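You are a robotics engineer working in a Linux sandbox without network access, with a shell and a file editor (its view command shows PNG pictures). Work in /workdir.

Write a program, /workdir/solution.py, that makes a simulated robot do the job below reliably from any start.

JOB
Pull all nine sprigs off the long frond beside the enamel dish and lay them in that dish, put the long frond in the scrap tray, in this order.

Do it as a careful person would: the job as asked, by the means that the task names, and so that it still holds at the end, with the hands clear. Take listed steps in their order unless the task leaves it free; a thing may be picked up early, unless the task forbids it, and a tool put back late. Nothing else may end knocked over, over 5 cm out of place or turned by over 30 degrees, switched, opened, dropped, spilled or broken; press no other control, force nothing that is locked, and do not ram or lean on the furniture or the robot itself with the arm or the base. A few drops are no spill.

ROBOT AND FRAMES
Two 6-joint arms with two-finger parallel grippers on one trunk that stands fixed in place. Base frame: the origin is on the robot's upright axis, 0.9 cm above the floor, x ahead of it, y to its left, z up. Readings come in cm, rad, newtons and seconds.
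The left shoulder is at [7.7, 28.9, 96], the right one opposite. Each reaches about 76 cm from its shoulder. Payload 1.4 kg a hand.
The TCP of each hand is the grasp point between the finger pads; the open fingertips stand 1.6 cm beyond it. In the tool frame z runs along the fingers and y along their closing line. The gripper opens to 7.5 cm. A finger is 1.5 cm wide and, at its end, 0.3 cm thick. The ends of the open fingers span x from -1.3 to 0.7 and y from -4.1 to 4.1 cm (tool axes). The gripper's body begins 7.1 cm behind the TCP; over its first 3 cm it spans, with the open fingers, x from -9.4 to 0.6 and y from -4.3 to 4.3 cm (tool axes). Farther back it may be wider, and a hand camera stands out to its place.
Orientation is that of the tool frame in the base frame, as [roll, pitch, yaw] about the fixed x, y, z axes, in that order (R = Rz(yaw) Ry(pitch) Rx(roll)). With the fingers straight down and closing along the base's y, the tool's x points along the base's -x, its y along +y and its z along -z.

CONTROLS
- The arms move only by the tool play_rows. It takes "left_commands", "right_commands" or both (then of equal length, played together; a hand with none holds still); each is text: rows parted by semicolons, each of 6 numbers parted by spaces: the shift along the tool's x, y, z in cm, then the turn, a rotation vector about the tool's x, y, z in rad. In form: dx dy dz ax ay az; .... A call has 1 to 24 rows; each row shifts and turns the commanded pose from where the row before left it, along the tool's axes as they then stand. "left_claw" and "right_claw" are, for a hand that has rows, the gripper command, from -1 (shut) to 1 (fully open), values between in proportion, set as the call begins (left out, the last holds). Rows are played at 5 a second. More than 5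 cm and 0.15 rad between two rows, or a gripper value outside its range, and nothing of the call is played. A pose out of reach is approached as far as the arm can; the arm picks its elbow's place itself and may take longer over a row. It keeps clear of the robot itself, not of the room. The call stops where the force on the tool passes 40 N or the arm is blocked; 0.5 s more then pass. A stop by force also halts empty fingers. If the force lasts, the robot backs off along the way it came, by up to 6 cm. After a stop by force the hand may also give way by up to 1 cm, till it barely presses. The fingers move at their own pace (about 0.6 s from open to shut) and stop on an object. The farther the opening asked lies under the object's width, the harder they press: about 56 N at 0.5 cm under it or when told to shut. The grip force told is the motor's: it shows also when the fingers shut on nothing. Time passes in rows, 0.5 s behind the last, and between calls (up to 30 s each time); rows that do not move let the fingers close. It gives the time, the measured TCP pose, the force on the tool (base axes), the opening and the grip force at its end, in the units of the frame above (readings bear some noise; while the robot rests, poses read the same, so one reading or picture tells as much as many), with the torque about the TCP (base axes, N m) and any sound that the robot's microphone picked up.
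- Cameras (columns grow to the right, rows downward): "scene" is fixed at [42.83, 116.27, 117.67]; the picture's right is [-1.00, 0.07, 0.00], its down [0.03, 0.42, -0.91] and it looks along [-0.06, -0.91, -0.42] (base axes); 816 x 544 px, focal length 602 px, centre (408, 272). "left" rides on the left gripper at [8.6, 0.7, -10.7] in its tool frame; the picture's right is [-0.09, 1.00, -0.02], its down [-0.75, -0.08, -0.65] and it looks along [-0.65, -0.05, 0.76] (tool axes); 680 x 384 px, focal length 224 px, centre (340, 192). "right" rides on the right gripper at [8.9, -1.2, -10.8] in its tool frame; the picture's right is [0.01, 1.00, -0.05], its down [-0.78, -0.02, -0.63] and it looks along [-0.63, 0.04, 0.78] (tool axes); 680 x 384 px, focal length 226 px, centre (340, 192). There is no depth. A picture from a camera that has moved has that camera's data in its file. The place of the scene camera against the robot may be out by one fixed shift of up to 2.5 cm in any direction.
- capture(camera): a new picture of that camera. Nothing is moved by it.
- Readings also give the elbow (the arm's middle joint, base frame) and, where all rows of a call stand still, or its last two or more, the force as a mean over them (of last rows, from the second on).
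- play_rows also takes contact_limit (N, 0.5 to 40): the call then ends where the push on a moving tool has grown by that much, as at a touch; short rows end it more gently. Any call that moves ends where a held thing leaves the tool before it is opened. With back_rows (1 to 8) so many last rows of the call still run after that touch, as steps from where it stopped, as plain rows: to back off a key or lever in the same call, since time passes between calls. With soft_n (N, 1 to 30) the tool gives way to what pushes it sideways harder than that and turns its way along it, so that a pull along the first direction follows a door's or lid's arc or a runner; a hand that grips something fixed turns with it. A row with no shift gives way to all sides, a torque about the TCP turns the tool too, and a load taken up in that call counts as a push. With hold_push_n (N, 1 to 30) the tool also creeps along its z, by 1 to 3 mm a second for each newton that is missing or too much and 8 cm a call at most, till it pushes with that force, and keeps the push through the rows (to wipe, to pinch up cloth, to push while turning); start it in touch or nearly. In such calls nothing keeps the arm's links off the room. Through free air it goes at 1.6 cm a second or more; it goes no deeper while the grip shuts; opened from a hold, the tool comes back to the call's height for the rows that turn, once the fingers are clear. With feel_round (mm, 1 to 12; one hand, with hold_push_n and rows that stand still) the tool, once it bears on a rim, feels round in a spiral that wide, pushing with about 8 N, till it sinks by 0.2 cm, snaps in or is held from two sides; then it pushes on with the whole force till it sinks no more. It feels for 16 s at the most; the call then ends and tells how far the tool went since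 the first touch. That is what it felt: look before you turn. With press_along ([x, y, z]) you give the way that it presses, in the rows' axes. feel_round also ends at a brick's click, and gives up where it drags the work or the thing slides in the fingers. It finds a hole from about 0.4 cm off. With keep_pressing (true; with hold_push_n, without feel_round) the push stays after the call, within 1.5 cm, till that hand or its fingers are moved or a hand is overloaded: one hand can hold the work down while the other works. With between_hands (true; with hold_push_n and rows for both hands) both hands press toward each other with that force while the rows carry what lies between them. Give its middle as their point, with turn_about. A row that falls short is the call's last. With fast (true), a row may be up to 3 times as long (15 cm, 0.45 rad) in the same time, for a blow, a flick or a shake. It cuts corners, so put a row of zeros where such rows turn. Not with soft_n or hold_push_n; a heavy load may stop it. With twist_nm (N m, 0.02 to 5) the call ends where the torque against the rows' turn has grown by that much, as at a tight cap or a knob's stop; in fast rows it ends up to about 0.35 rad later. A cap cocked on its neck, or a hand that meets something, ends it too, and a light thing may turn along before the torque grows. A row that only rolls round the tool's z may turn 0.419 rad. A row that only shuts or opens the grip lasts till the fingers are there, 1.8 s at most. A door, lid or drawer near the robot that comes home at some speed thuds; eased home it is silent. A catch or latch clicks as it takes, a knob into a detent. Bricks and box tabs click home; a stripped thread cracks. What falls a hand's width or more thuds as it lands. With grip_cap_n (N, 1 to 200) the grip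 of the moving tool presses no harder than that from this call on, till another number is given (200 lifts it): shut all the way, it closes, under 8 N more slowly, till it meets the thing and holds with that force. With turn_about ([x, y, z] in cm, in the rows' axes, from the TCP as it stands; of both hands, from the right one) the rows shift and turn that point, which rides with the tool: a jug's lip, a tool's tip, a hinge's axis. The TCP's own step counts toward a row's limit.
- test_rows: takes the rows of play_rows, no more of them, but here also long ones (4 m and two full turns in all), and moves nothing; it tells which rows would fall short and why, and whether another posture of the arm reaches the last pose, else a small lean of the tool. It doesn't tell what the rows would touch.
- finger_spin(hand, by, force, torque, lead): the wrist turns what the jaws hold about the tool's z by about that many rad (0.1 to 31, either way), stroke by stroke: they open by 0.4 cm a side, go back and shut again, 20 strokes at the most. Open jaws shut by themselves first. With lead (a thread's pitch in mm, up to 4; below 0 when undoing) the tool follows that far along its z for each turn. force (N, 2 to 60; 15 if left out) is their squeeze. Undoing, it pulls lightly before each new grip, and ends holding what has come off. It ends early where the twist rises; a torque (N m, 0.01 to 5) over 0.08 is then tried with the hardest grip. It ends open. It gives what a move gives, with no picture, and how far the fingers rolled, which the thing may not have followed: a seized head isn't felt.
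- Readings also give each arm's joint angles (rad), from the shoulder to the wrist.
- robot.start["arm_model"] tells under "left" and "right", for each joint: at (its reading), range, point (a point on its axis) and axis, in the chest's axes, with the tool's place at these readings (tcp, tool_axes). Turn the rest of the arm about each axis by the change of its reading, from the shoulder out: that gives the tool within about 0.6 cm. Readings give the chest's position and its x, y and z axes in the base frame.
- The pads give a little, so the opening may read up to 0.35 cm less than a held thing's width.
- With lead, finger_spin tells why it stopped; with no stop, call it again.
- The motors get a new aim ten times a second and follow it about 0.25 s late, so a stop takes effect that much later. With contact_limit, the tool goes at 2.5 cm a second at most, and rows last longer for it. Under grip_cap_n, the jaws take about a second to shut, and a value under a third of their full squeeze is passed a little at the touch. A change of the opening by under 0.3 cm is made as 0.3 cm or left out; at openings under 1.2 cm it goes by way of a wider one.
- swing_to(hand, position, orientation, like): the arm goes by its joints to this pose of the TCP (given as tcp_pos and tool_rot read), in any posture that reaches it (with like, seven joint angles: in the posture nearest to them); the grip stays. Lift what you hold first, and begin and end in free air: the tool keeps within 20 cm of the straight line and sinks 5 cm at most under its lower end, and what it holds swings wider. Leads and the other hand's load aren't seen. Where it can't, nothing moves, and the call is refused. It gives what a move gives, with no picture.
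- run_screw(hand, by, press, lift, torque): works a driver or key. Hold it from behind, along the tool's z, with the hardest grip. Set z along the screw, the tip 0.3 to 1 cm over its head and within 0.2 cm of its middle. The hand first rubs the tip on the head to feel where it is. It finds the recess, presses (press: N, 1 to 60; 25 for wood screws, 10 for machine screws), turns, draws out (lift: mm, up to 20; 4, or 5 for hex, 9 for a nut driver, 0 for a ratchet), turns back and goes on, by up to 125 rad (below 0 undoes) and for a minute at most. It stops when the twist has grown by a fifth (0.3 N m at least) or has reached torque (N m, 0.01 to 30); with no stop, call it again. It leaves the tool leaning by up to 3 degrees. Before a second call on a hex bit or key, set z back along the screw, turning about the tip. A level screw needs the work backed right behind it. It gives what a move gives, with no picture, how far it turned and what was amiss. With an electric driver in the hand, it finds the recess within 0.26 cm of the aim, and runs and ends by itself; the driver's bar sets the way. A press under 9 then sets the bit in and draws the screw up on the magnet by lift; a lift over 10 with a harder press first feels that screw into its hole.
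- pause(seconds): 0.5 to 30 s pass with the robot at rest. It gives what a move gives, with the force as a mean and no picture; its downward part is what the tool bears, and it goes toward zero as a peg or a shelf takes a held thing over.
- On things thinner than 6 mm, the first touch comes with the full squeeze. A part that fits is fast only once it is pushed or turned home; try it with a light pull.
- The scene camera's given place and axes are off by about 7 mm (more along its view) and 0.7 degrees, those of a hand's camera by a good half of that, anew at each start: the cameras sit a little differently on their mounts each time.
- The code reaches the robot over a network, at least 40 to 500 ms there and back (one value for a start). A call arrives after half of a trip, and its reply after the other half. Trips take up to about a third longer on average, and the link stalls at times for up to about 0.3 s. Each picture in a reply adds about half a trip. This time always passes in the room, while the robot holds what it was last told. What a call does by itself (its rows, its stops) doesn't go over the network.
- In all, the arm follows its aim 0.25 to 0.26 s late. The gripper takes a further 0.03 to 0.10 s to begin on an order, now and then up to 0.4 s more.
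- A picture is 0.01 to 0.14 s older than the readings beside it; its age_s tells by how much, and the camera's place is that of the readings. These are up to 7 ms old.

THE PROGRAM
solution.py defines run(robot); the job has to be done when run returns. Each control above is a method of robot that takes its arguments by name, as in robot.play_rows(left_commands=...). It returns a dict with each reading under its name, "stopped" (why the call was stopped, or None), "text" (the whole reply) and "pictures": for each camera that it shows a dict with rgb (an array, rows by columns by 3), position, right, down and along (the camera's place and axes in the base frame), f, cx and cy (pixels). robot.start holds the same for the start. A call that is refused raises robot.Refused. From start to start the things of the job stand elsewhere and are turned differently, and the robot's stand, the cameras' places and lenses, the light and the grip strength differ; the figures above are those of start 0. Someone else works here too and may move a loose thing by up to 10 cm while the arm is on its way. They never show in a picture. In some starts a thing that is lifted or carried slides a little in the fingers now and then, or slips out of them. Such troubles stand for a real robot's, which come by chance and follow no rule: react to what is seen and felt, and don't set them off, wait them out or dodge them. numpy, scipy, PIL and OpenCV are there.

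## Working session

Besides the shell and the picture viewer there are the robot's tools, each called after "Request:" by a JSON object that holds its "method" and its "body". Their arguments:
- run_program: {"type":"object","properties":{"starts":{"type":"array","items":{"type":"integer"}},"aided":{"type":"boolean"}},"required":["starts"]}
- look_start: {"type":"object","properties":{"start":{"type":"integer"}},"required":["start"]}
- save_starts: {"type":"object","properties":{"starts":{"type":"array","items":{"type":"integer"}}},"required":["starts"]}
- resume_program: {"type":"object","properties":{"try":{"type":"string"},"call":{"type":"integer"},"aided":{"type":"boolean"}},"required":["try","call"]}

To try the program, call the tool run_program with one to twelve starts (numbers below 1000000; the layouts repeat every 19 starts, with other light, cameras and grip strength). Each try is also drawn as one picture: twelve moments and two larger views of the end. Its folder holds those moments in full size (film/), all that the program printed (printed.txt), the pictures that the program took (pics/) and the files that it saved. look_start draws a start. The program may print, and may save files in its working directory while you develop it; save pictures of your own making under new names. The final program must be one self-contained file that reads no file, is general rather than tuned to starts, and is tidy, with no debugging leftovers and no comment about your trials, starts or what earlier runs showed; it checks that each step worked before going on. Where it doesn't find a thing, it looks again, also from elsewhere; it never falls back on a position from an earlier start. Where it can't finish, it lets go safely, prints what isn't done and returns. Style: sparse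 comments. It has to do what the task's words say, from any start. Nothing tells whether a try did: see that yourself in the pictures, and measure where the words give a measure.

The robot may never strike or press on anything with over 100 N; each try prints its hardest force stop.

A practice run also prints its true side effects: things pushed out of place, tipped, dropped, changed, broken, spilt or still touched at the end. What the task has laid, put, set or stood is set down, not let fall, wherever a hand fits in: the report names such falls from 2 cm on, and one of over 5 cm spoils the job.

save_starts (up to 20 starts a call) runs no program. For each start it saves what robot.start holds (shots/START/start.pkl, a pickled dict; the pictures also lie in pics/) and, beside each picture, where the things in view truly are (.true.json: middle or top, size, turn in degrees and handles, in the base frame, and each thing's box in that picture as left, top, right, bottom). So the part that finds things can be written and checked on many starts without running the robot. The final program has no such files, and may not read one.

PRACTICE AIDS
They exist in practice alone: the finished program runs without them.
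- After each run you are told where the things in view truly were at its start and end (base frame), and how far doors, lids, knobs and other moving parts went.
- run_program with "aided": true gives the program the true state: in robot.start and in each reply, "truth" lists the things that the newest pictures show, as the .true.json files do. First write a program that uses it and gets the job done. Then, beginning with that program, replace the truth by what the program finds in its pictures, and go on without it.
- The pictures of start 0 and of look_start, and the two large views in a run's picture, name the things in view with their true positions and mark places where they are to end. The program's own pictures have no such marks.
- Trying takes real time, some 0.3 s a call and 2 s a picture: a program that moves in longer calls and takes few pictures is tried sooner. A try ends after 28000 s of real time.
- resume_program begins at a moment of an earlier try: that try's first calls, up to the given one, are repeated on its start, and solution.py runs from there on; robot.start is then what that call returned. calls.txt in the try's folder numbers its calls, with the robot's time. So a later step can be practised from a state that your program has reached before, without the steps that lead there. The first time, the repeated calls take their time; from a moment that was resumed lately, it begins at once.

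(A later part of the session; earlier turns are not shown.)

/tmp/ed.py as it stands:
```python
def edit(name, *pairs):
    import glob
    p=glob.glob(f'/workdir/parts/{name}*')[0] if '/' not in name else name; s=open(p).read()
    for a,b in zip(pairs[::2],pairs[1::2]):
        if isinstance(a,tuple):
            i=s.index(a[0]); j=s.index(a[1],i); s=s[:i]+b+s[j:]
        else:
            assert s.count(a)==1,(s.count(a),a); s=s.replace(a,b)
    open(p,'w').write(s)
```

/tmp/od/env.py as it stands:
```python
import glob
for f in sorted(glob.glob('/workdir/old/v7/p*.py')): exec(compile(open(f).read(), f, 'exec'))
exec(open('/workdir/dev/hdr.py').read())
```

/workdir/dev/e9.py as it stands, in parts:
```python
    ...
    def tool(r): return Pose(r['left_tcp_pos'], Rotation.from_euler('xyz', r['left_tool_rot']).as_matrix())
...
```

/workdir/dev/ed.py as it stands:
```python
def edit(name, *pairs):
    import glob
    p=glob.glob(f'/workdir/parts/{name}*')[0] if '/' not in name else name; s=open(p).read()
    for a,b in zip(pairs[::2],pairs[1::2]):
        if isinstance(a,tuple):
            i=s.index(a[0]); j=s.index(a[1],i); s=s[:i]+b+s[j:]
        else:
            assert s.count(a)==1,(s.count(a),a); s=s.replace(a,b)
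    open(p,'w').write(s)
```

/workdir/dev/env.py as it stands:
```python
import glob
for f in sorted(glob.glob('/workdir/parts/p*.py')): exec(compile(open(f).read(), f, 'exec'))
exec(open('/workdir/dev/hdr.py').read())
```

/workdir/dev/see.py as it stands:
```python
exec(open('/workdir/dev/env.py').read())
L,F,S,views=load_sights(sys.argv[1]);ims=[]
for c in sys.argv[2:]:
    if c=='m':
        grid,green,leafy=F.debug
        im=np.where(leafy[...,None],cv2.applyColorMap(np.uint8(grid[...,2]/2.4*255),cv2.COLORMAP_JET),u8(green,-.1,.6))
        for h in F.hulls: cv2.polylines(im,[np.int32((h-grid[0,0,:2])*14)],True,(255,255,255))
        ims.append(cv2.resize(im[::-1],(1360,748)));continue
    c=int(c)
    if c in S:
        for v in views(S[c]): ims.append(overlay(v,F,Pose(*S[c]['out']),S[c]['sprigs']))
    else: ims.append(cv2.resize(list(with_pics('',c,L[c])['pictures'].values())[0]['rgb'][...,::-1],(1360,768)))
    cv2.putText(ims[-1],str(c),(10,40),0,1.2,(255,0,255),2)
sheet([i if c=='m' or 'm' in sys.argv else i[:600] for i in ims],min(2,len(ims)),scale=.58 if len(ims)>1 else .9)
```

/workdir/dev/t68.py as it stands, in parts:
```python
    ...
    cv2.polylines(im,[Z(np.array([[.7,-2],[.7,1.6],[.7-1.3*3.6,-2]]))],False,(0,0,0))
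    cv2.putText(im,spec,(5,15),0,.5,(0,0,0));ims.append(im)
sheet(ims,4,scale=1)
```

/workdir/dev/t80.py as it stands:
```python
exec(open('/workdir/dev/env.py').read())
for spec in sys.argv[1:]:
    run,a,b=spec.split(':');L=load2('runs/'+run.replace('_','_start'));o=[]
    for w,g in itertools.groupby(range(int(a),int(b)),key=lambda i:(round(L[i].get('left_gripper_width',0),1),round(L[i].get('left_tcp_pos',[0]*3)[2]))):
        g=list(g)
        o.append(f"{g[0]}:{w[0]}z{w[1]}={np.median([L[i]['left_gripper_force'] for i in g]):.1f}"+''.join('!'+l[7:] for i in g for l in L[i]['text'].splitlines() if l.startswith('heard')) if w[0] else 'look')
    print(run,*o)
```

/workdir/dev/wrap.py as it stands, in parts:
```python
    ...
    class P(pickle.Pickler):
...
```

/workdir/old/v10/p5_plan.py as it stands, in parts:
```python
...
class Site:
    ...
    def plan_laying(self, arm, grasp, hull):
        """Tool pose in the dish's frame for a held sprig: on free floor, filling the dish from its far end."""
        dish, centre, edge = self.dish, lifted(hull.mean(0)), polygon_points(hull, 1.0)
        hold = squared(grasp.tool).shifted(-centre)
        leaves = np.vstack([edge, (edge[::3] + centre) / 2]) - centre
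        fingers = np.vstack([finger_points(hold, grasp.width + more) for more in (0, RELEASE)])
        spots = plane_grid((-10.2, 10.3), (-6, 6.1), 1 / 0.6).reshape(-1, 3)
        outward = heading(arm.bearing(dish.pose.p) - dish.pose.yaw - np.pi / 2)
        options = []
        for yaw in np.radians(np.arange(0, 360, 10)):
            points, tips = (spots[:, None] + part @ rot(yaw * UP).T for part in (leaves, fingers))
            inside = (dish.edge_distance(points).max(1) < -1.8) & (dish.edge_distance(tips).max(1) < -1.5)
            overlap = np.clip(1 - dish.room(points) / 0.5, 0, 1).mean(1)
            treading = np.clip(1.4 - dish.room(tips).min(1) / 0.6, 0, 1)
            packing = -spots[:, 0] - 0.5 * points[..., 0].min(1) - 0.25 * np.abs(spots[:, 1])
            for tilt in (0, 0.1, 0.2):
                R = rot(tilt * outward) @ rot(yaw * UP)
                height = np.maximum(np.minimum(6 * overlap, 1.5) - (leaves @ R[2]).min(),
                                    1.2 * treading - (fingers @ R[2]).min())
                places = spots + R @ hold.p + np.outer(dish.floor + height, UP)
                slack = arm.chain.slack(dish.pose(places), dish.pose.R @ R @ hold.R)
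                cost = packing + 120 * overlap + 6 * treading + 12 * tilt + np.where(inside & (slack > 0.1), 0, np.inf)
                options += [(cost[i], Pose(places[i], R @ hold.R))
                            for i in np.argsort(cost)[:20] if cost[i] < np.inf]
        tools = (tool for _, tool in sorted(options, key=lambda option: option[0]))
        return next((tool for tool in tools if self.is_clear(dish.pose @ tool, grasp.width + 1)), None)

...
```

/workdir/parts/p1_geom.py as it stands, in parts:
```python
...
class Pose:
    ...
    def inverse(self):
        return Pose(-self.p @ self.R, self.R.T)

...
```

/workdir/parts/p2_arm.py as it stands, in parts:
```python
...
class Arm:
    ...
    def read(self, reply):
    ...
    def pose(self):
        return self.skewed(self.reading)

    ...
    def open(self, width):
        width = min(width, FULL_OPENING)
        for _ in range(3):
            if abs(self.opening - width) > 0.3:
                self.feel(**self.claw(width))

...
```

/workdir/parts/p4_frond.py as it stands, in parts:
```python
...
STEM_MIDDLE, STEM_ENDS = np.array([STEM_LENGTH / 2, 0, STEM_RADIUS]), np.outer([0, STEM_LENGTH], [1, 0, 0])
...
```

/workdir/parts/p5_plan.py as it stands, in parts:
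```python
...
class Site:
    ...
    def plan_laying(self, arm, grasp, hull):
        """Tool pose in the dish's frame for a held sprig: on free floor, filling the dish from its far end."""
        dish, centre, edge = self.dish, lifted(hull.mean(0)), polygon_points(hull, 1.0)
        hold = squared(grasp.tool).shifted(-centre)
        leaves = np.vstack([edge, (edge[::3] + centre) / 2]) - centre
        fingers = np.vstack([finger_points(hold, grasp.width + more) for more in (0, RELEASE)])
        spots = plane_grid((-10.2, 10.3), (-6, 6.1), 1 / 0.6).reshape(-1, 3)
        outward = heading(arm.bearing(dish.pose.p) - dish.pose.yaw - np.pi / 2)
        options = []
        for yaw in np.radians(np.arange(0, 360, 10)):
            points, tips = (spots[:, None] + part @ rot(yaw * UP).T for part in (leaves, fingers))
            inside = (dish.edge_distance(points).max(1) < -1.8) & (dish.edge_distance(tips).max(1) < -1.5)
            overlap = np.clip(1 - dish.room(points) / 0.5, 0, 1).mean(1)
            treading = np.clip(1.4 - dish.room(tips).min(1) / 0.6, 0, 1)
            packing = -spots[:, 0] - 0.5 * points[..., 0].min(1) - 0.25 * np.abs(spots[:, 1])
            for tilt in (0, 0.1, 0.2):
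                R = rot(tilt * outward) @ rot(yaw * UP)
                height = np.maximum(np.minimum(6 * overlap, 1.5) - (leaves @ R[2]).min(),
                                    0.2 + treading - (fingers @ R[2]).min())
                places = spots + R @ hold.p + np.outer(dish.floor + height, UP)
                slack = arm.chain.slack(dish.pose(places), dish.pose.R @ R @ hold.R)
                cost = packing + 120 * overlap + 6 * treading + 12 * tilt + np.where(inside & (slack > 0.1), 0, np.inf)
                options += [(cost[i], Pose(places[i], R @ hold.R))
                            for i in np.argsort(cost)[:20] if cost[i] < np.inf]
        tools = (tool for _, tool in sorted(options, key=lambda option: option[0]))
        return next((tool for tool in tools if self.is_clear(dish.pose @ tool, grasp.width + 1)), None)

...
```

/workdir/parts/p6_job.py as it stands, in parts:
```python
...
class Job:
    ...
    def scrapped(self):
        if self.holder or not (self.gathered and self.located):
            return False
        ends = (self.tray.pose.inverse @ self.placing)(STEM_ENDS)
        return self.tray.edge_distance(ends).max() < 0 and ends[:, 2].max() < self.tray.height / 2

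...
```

```bash
cd /workdir; grep -h "MEET left \[7\]" runs/06[0-9]_start141/notes.txt runs/071_*/notes.txt runs/069_start152/notes.txt | sed 's/.*tips//; s/  */ /g' | tr '\n' ';'; python3 - <<'E'
s=open('/workdir/dev/t68.py').read()
if 'STEM_ENDS' not in s:
    s=s.replace("    cv2.putText","    e=tool.inverse(pose(STEM_ENDS));cv2.polylines(im,[P(e)],False,(0,140,255),3);cv2.polylines(im,[Z(e)],False,(0,140,255),1)\n    cv2.putText")
    open('/workdir/dev/t68.py','w').write(s)
E
python3 dev/t68.py 071_141:7 069_152:7 071_145:7 069_151:1
```

```text
 [32.11 3.02 -0.76] -115.0 [-0.25 0. ] w 4.95 6.5; [32.07 3.01 -0.74] -115.0 [-0.25 0. ] w 4.89 6.46; [31.8 2.92 -0.59] -120.0 [-0.25 0. ] w 4.74 6.08; [31.92 2.99 -0.59] -120.0 [-0.25 0. ] w 4.76 6.12; [32.09 3.1 -0.72] -115.0 [-0.25 0. ] w 4.92 6.47; [31.93 2.96 -0.61] -120.0 [-0.25 0. ] w 4.74 6.12; [31.84 2.89 -0.61] -120.0 [-0.25 0. ] w 4.73 6.12; [31.54 2.99 -0.75] -115.0 [-0.25 0. ] w 4.85 6.38; [31.61 2.99 -0.73] -115.0 [-0.25 0. ] w 4.85 6.39; [31.55 3.01 -0.75] -115.0 [-0.25 0. ] w 4.85 6.38; [31.71 2.93 -0.63] -120.0 [-0.25 0. ] w 4.71 6.08; [31.41 2.98 -0.73] -115.0 [-0.25 0. ] w 4.82 6.36; [31.76 2.93 -0.61] -120.0 [-0.25 0. ] w 4.73 6.08;
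```

View /workdir/v/a.png

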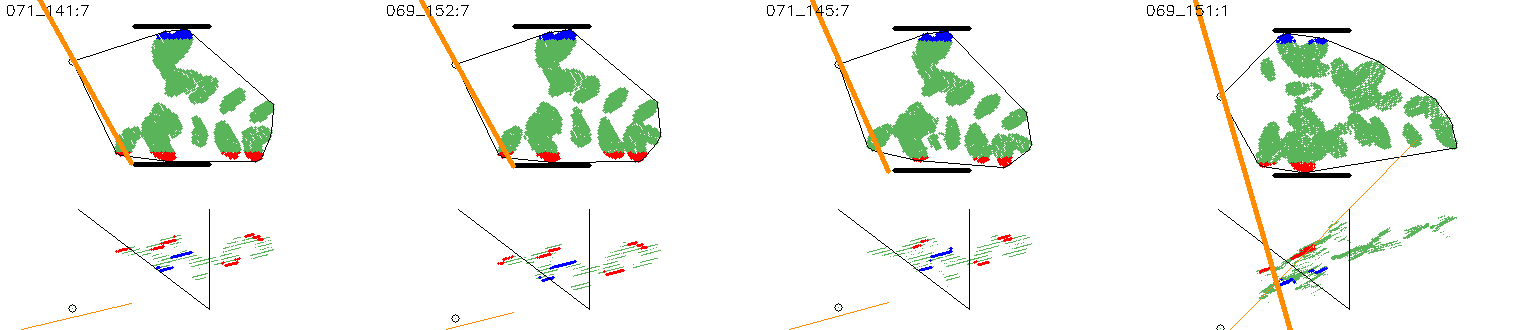

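```bash
cd /workdir; cat > /tmp/e.py <<'E'
exec(open('/workdir/dev/ed.py').read())
edit('p5', "0.2 + treading - (fingers", "1.2 * treading - (fingers")
E
python3 /tmp/e.py; for r in 071_start151 069_start154; do grep -B4 -A3 "isn't where" runs/$r/notes.txt | sed 's/  */ /g' | cut -c1-130 | head -18; done; grep -B3 FORCE runs/071_start149/notes.txt | cut -c1-140
```

```text
[676 822s] sight 0.29 x [-1.07 -0.06 0.48] [-0.5 -1.3 -1.3] ERR [-1.24 -1.74 0.56] yaw 2.0 truetilt 2 tilt [ 1.4 -0.8]
[677 822s] sight 0.94 x [ 0.76 0.53 -0.36] [-0.6 0.7 -2.5] ERR [-0.98 0.09 -0.8 ] yaw 0.7 truetilt 2 tilt [-0.7 -1.1]
[677 822s] sight 0.3 x [-0.83 -0.53 0.45] [-0.2 -0.9 -0.9] ERR [-0.56 -0.95 -0.1 ] yaw -0.2 truetilt 2 tilt [ 0.3 -1.3]
[677 822s] sight 0.3 x [-0.83 -0.53 0.45] [-0.2 -0.9 -0.9] ERR [-0.56 -0.95 -0.1 ] yaw -0.2 truetilt 2 tilt [ 0.3 -1.3]
[677 822s] SETBACK the frond isn't where it was expected
[677 822s] == pluck
[679 826s] sight 0.33 x [-0.84 -0.56 0.48] [-0.1 -0.9 -0.8] ERR [-0.56 -0.92 -0.02] yaw -0.1 truetilt 2 tilt [ 0.4 -1.1]
[679 826s] sight 0.33 x [-0.84 -0.56 0.48] [-0.1 -0.9 -0.8] ERR [-0.56 -0.92 -0.02] yaw -0.1 truetilt 2 tilt [ 0.4 -1.1]
--
[694 850s] sight 0.71 x [ 0.37 -0.49 0.13] [ 2.6 -0.2 0.4] ERR [0.01 0.23 0.51] yaw 1.5 truetilt 1 tilt [2.2 2.2]
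[694 850s] line_up 0.0 [-0.48 0.16 0.52] [-0.9 2.2 1.1]
[698 854s] sight 0.59 x [ 0.35 -0.11 -0.29] [ 1. -0.6 0.7] ERR [-0.16 0.55 0.36] yaw 2.2 truetilt 1 tilt [2.8 3.2]
[698 854s] sight 0.59 x [ 0.35 -0.11 -0.29] [ 1. -0.6 0.7] ERR [-0.16 0.55 0.36] yaw 2.2 truetilt 1 tilt [2.8 3.2]
[698 854s] SETBACK the frond isn't where it was expected
[700 858s] == pluck
[703 866s] sight 0.29 x [-0.61 -0.7 0.59] [-0.7 -0.6 -0.7] ERR [ 0.33 -1.11 1.07] yaw 0.7 truetilt 4 tilt [ 0.6 -1.2]
[703 866s] sight 0.29 x [-0.61 -0.7 0.59] [-0.7 -0.6 -0.7] ERR [ 0.33 -1.11 1.07] yaw 0.7 truetilt 4 tilt [ 0.6 -1.2]
[673 871s] stem [-0.07 -3.93 0. 0. 0.01 0. ] [ 2. 32.4] [33.0]
[673 871s] sight 0.94 x [0. 0. 0.] [0. 0. 0.] ERR [ 2.77 -1.65 -0.15] yaw 2.1 truetilt 2 tilt [-0.5 0.5]
[675 875s] stem [-2.83 1.11 0. -0. -0. 0.05] [24.2 29.8] [33.0]
[675 875s] sight 0.53 x [0. 0. 0.] [0. 0. 0.] ERR [ 0.32 -3.77 -0.08] yaw 5.1 truetilt 2 tilt [-0.3 0.5]
[675 875s] SETBACK the frond isn't where it was expected
[675 875s] == take_stem_over
[675 875s] MEET left [] cost 0.4 at [-22.5 -3. 5.9] 74.9 tips [16.5 -0.18 -0.6 ] 178.26 [-0.29 0.2 ] w 0.6 2.4
[678 880s] stem [ 0.13 0.5 -0. 0. 0.01 0. ] [ 0. 32.8] [33.0]
[678 880s] sight 1.0 x [0. 0. 0.] [0. 0. 0.] ERR [ 2.37 -1.64 -0.22] yaw 2.0 truetilt 2 tilt [-0.3 0.8]
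[680 885s] stem [-3.71 2.19 0. -0. -0. 0.01] [12.8 28.6] [33.0]
[680 885s] sight 0.44 x [0. 0. 0.] [0. 0. 0.] ERR [-0.81 -4.61 -0.17] yaw 2.3 truetilt 2 tilt [-0.3 0.9]
[680 885s] SETBACK the frond isn't where it was expected
[680 885s] == take_stem_over
[684 892s] stem [ 0.01 1.94 -0. 0. -0. -0.01] [ 7.8 24.8] []
[684 892s] sight 0.45 x [0. 0. 0.] [0. 0. 0.] ERR [ 0.69 -0.87 0.76] yaw 0.8 truetilt 2 tilt [-0. -0.2]
--
[688 899s] stem [ 0.04 -0.31 0. -0. -0. -0. ] [ 0. 32.8] [33.0]
[688 899s] sight 1.0 x [0. 0. 0.] [0. 0. 0.] ERR [ 2.55 -1.44 -0.22] yaw 2.0 truetilt 2 tilt [0.3 0.5]
[507 696s]    line_up 3.6 [-0.03  0.03 -0.03] [-0.3  0.   0. ]
[510 699s]     sight 0.95 x [-0.07  0.1  -0.02] [ 0.4 -0.1 -0.1] ERR [ 0.12 -0.17 -0.1 ] yaw -2.7 truetilt 1 tilt [-0.9  1. ]
[510 699s]    line_up 0.0 [-0.16 -0.01 -0.05] [ 0.4 -0.7 -0.1]
[515 707s]      FORCE left 4.65 6.6
```

```bash
cd /workdir; python3 dev/see.py runs/071_start151 679 698; cp v/a.png v/b.png; python3 dev/see.py runs/069_start154 673 675;  python3 -c "
import cv2,numpy as np
cv2.imwrite('/workdir/v/a.png',np.vstack([cv2.imread('/workdir/v/b.png'),cv2.imread('/workdir/v/a.png')]))"; python3 dev/t80.py 071_149:511:535
```

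```text
071_149 511:5.8z81=0.1 512:5.5z81=0.1 513:5.2z80=0.1 514:4.9z80=0.8 515:4.7z80=1.3 519:4.6z80=0.7 521:5.0z80=0.1 522:4.8z80=0.4 523:4.4z80=3.0
```

View /workdir/v/a.png

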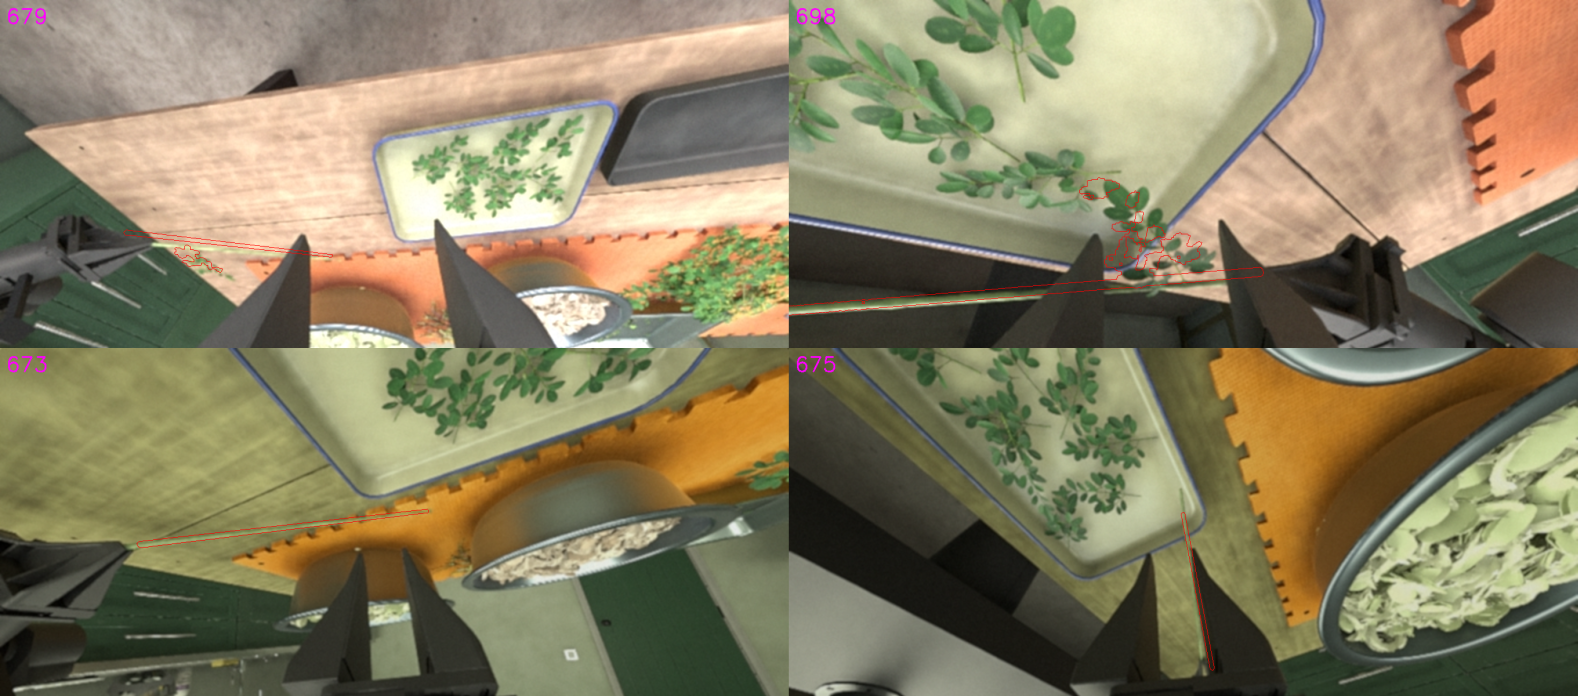

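```bash
cd /workdir; python3 - <<'E'
import glob,re,collections,numpy as np
D=collections.defaultdict(list)
for f in sorted(glob.glob('runs/0[67]*/notes.txt')):
    m=None
    for l in open(f):
        if '==' in l: m=None
        if 'MEET' in l:
            m=l.split('MEET')[1].split('cost')[0].strip()+('s' if 'w 0.6' in l else '')
        if ' sight ' in l: fit=float(l.split('sight')[1].split()[0])
        if 'line_up' in l and m: D[m].append((fit,f[5:8]+'_'+f[14:17]+l.split()[0]))
for k,v in sorted(D.items()): v.sort();print(k,len(v),np.percentile([a for a,_ in v],[5,25,50]).round(2),*[f"{a}:{b}" for a,b in v[:5] if a<.8])
E
sed -n '/    def track/,$p' parts/p4_frond.py
```

```text
left [0] 106 [0.77 0.87 0.89] 0.67:071_151[717 0.71:071_151[694 0.73:061_143[436 0.74:069_151[618 0.75:071_151[710
left [1] 110 [0.8  0.89 0.91] 0.66:060_147[445 0.76:063_146[547 0.78:063_146[550 0.79:062_146[486 0.79:066_151[524
left [1]s 28 [1. 1. 1.]
left [2] 110 [0.8  0.94 0.95] 0.66:062_146[366 0.69:061_146[374 0.7:061_146[385 0.71:062_146[373 0.72:063_146[433
left [2]s 8 [0.88 0.98 1.  ]
left [3] 122 [0.89 0.91 0.92] 0.79:060_141[372
left [3]s 55 [0.97 1.   1.  ]
left [4] 97 [0.88 0.93 0.95] 0.74:063_149[332 0.74:063_149[336
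left [5] 108 [0.9  0.91 0.92]
left [5]s 2 [0.93 0.95 0.97]
left [6] 87 [0.87 0.94 0.96]
left [7] 95 [0.83 0.87 0.89] 0.79:069_154[135
left [8] 102 [0.85 0.88 0.91]
left []s 103 [0.95 1.   1.  ]
right [1]s 21 [0.94 0.94 0.95]
right [2]s 13 [0.95 0.96 0.97]
right [3]s 64 [0.95 0.96 0.96]
right [5]s 4 [0.95 0.95 0.96]
    def track(self, view, pose, sprigs, about, spread):
        """Refine a pose until the drawn frond covers the pictured one; also tells how well it does.

        spread is the doubt about the pose: shifts along and turns about the frond's axes at a point.
        """
        self.last = [np.zeros(6)]  #dbg
        if not sprigs:
            return track_stem(view, pose, about, spread)
        cloud, x = self.cloud(sprigs), np.zeros(6)
        for softness in np.geomspace(1.3, 0.1, 16):
            now = pose @ Pose().turned(x[3:], about).shifted(x[:3])
            where, slope, drawn, seen, share = compare(view, now, *cloud, softness)
            change = -np.c_[slope, np.cross(where - about, slope)]
            weight = 80 * share / ((0.25 * drawn.max(initial=0.01)) ** 2 + (seen - drawn) ** 2)
            x += np.linalg.solve(np.diag(spread ** -2) + change.T * weight @ change,
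                                 change.T * weight @ (seen - drawn) - x / spread ** 2)
        self.last = [x]  #dbg
        return pose @ Pose().turned(x[3:], about).shifted(x[:3]), likeness(drawn, seen, share)

    def leafiness(self, view, pose):
        """How leafy each sprig's place looks; nan where it is mostly hidden or seen too flatly."""
        image = np.where(view.clutter | view.near_hand, np.nan, view.leaf)
        values = np.full(len(self.leaves), np.nan)
        for sprig, leaves in enumerate(map(pose, self.leaves)):
            seen = view.sample(image, leaves[None])
            if np.isfinite(seen).mean() > 0.4 and unit(view.camera.p - leaves.mean(0))[2] > 0.55:
                values[sprig] = np.nanmean(seen)
        return values


def track_stem(view, pose, about, spread):
    """As Frond.track, for the bare stem: the picture is searched for its line, and that line for its ends."""
    image = view.uncluttered(view.stalk, 2)
    camera = pose.inverse(view.camera.p)
    along, offsets = np.arange(-6, STEM_LENGTH + 6, 0.2), np.arange(-6, 6, 0.08)
    axis = lifted(np.outer(along, [1, 0]), STEM_RADIUS)
    normal = unit(np.cross([1, 0, 0], camera - axis[0]))
    grid = axis + offsets[:, None, None] * normal
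    stalk = view.sample(image, pose(grid))
    signs = ndimage.gaussian_filter1d(np.nan_to_num(stalk - 0.3), 1.2, axis=0)
    on_stem, columns = np.abs(along - STEM_LENGTH / 2) < STEM_LENGTH / 2, np.arange(len(along))
    weight = on_stem / np.linalg.norm(axis - camera, axis=1)

    ends = np.indices((len(offsets),) * 2).reshape(2, -1).T
    sway = np.c_[[normal] * 2, np.cross(axis[[0, -1]] - about, normal)] * spread
    surprise = dot(offsets[ends] @ np.linalg.inv(sway @ sway.T + 0.3 * np.eye(2)), offsets[ends])
    lines = np.linspace(*ends.T, len(along), axis=1).round().astype(np.int16)
    rows = lines[(signs[lines, columns] @ weight / weight.sum() - 0.003 * surprise).argmax()]
    line, profile = grid[rows, columns], stalk[rows, columns]
    seen = np.isfinite(profile)
    found = np.flatnonzero(on_stem & (profile > 0.3))
    if len(found) < 25:
        return pose, 0.0
    plane = unit(np.cross(line[0] - camera, line[-1] - camera))
    marks = [(axis[i], plane / 0.05) for i in found[[0, -1]]]
    for end, way in ((0, -1), (STEM_LENGTH, 1)):
        i = (way * np.cumsum(signs[rows, columns]) - 0.1 * (along - end) ** 2).argmax()
        if seen[max(i - 6, 0):i + 7].all() and abs(along[i] - end) < 4 < abs(about[0] - end):
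            marks.append(([end, 0, STEM_RADIUS], np.cross(plane, unit(line[i] - camera)) / 0.3))

    def moved(x):
        return Pose().turned(x[3:] * spread[3:], about).shifted(x[:3] * spread[:3])

    points, normals = map(np.array, zip(*marks))
    x = least_squares(lambda x: np.r_[dot(moved(x)(points) - camera, normals), x], np.zeros(6)).x
    note("    stem", x * spread, along[found[[0, -1]]], [m[0][0] for m in marks[2:]])  #dbg
    return pose @ moved(x), np.average(profile[seen] > 0.3, weights=weight[seen])


def polygon_points(corners, step=0.1):
    sides = [np.linspace(a, b, int(np.linalg.norm(b - a) / step) + 1, endpoint=False)
             for a, b in zip(corners, np.roll(corners, -1, 0))]
    return lifted(np.vstack(sides))


def likeness(drawn, seen, share):
    return share @ (drawn * seen) / np.sqrt((share @ drawn ** 2) * (share @ seen ** 2) + 1e-4)


def compare(view, pose, points, areas, is_leaf, softness):
    """Draw a cloud as the view would show it, and blur drawing and picture by softness (cm).

    For pixels near the drawing: their place and the drawing's slope in the cloud's frame,
    both values, and the share that each should have in a fit.
    """
    image, tones = view.leaf, np.where(is_leaf, 1, 0.35)
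    camera = pose.inverse @ view.camera
    depth = camera.inverse(points)[:, 2]
    pixels = np.round(view.pixels(pose(points))).astype(int)
    inside = (pixels >= 0).all(1) & (pixels < image.shape[::-1]).all(1) & (depth > 3)
    if not inside.any():
        return np.zeros((0, 3)), np.zeros((0, 3)), np.zeros(0), np.zeros(0), np.zeros(0)
    covers = areas * (view.f / depth) ** 2 * np.where(is_leaf, np.abs(camera.p - points)[:, 2] / depth + 0.1, 1)
    cover, toned, deep = (
        blur(np.bincount(pixels[inside] @ [1, image.shape[1]], (covers * value)[inside], image.size)
             .reshape(image.shape), 0.7) for value in (1, tones, depth))
    drawn = toned / np.maximum(cover, 1)
    clear = np.isfinite(view.uncluttered(image, 2))
    sigma = np.clip(softness * view.f / np.percentile(depth[inside], 20), 1, 20)
    every = np.s_[::int(sigma), ::int(sigma)]
    slope = blur(np.dstack(np.gradient(drawn)[::-1]) * clear[..., None], sigma)[every]
    drawn, seen, cover, deep = np.moveaxis(
        blur(np.dstack([drawn, np.where(clear, image, drawn), cover, deep]), sigma)[every], -1, 0)
    near = (cover > 0.01 * cover.max()) & clear[every]
    rays = (np.argwhere(near)[:, ::-1] * int(sigma) - view.centre) / view.f
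    local = lifted(rays, 1.0) * (deep[near] / cover[near])[:, None]
    slope = np.c_[slope[near], -dot(slope[near], rays)] * view.f / local[:, 2:]
    share = np.linalg.norm(local, axis=1) ** -2
    share /= share.sum() + 1e-3
    # Far leaves look faint in a blurred picture.
    gain = np.clip(share @ drawn[near] / (share @ seen[near] + 1e-6), 1, 3)
    return camera(local), slope @ camera.R.T, drawn[near], gain * seen[near], share
```

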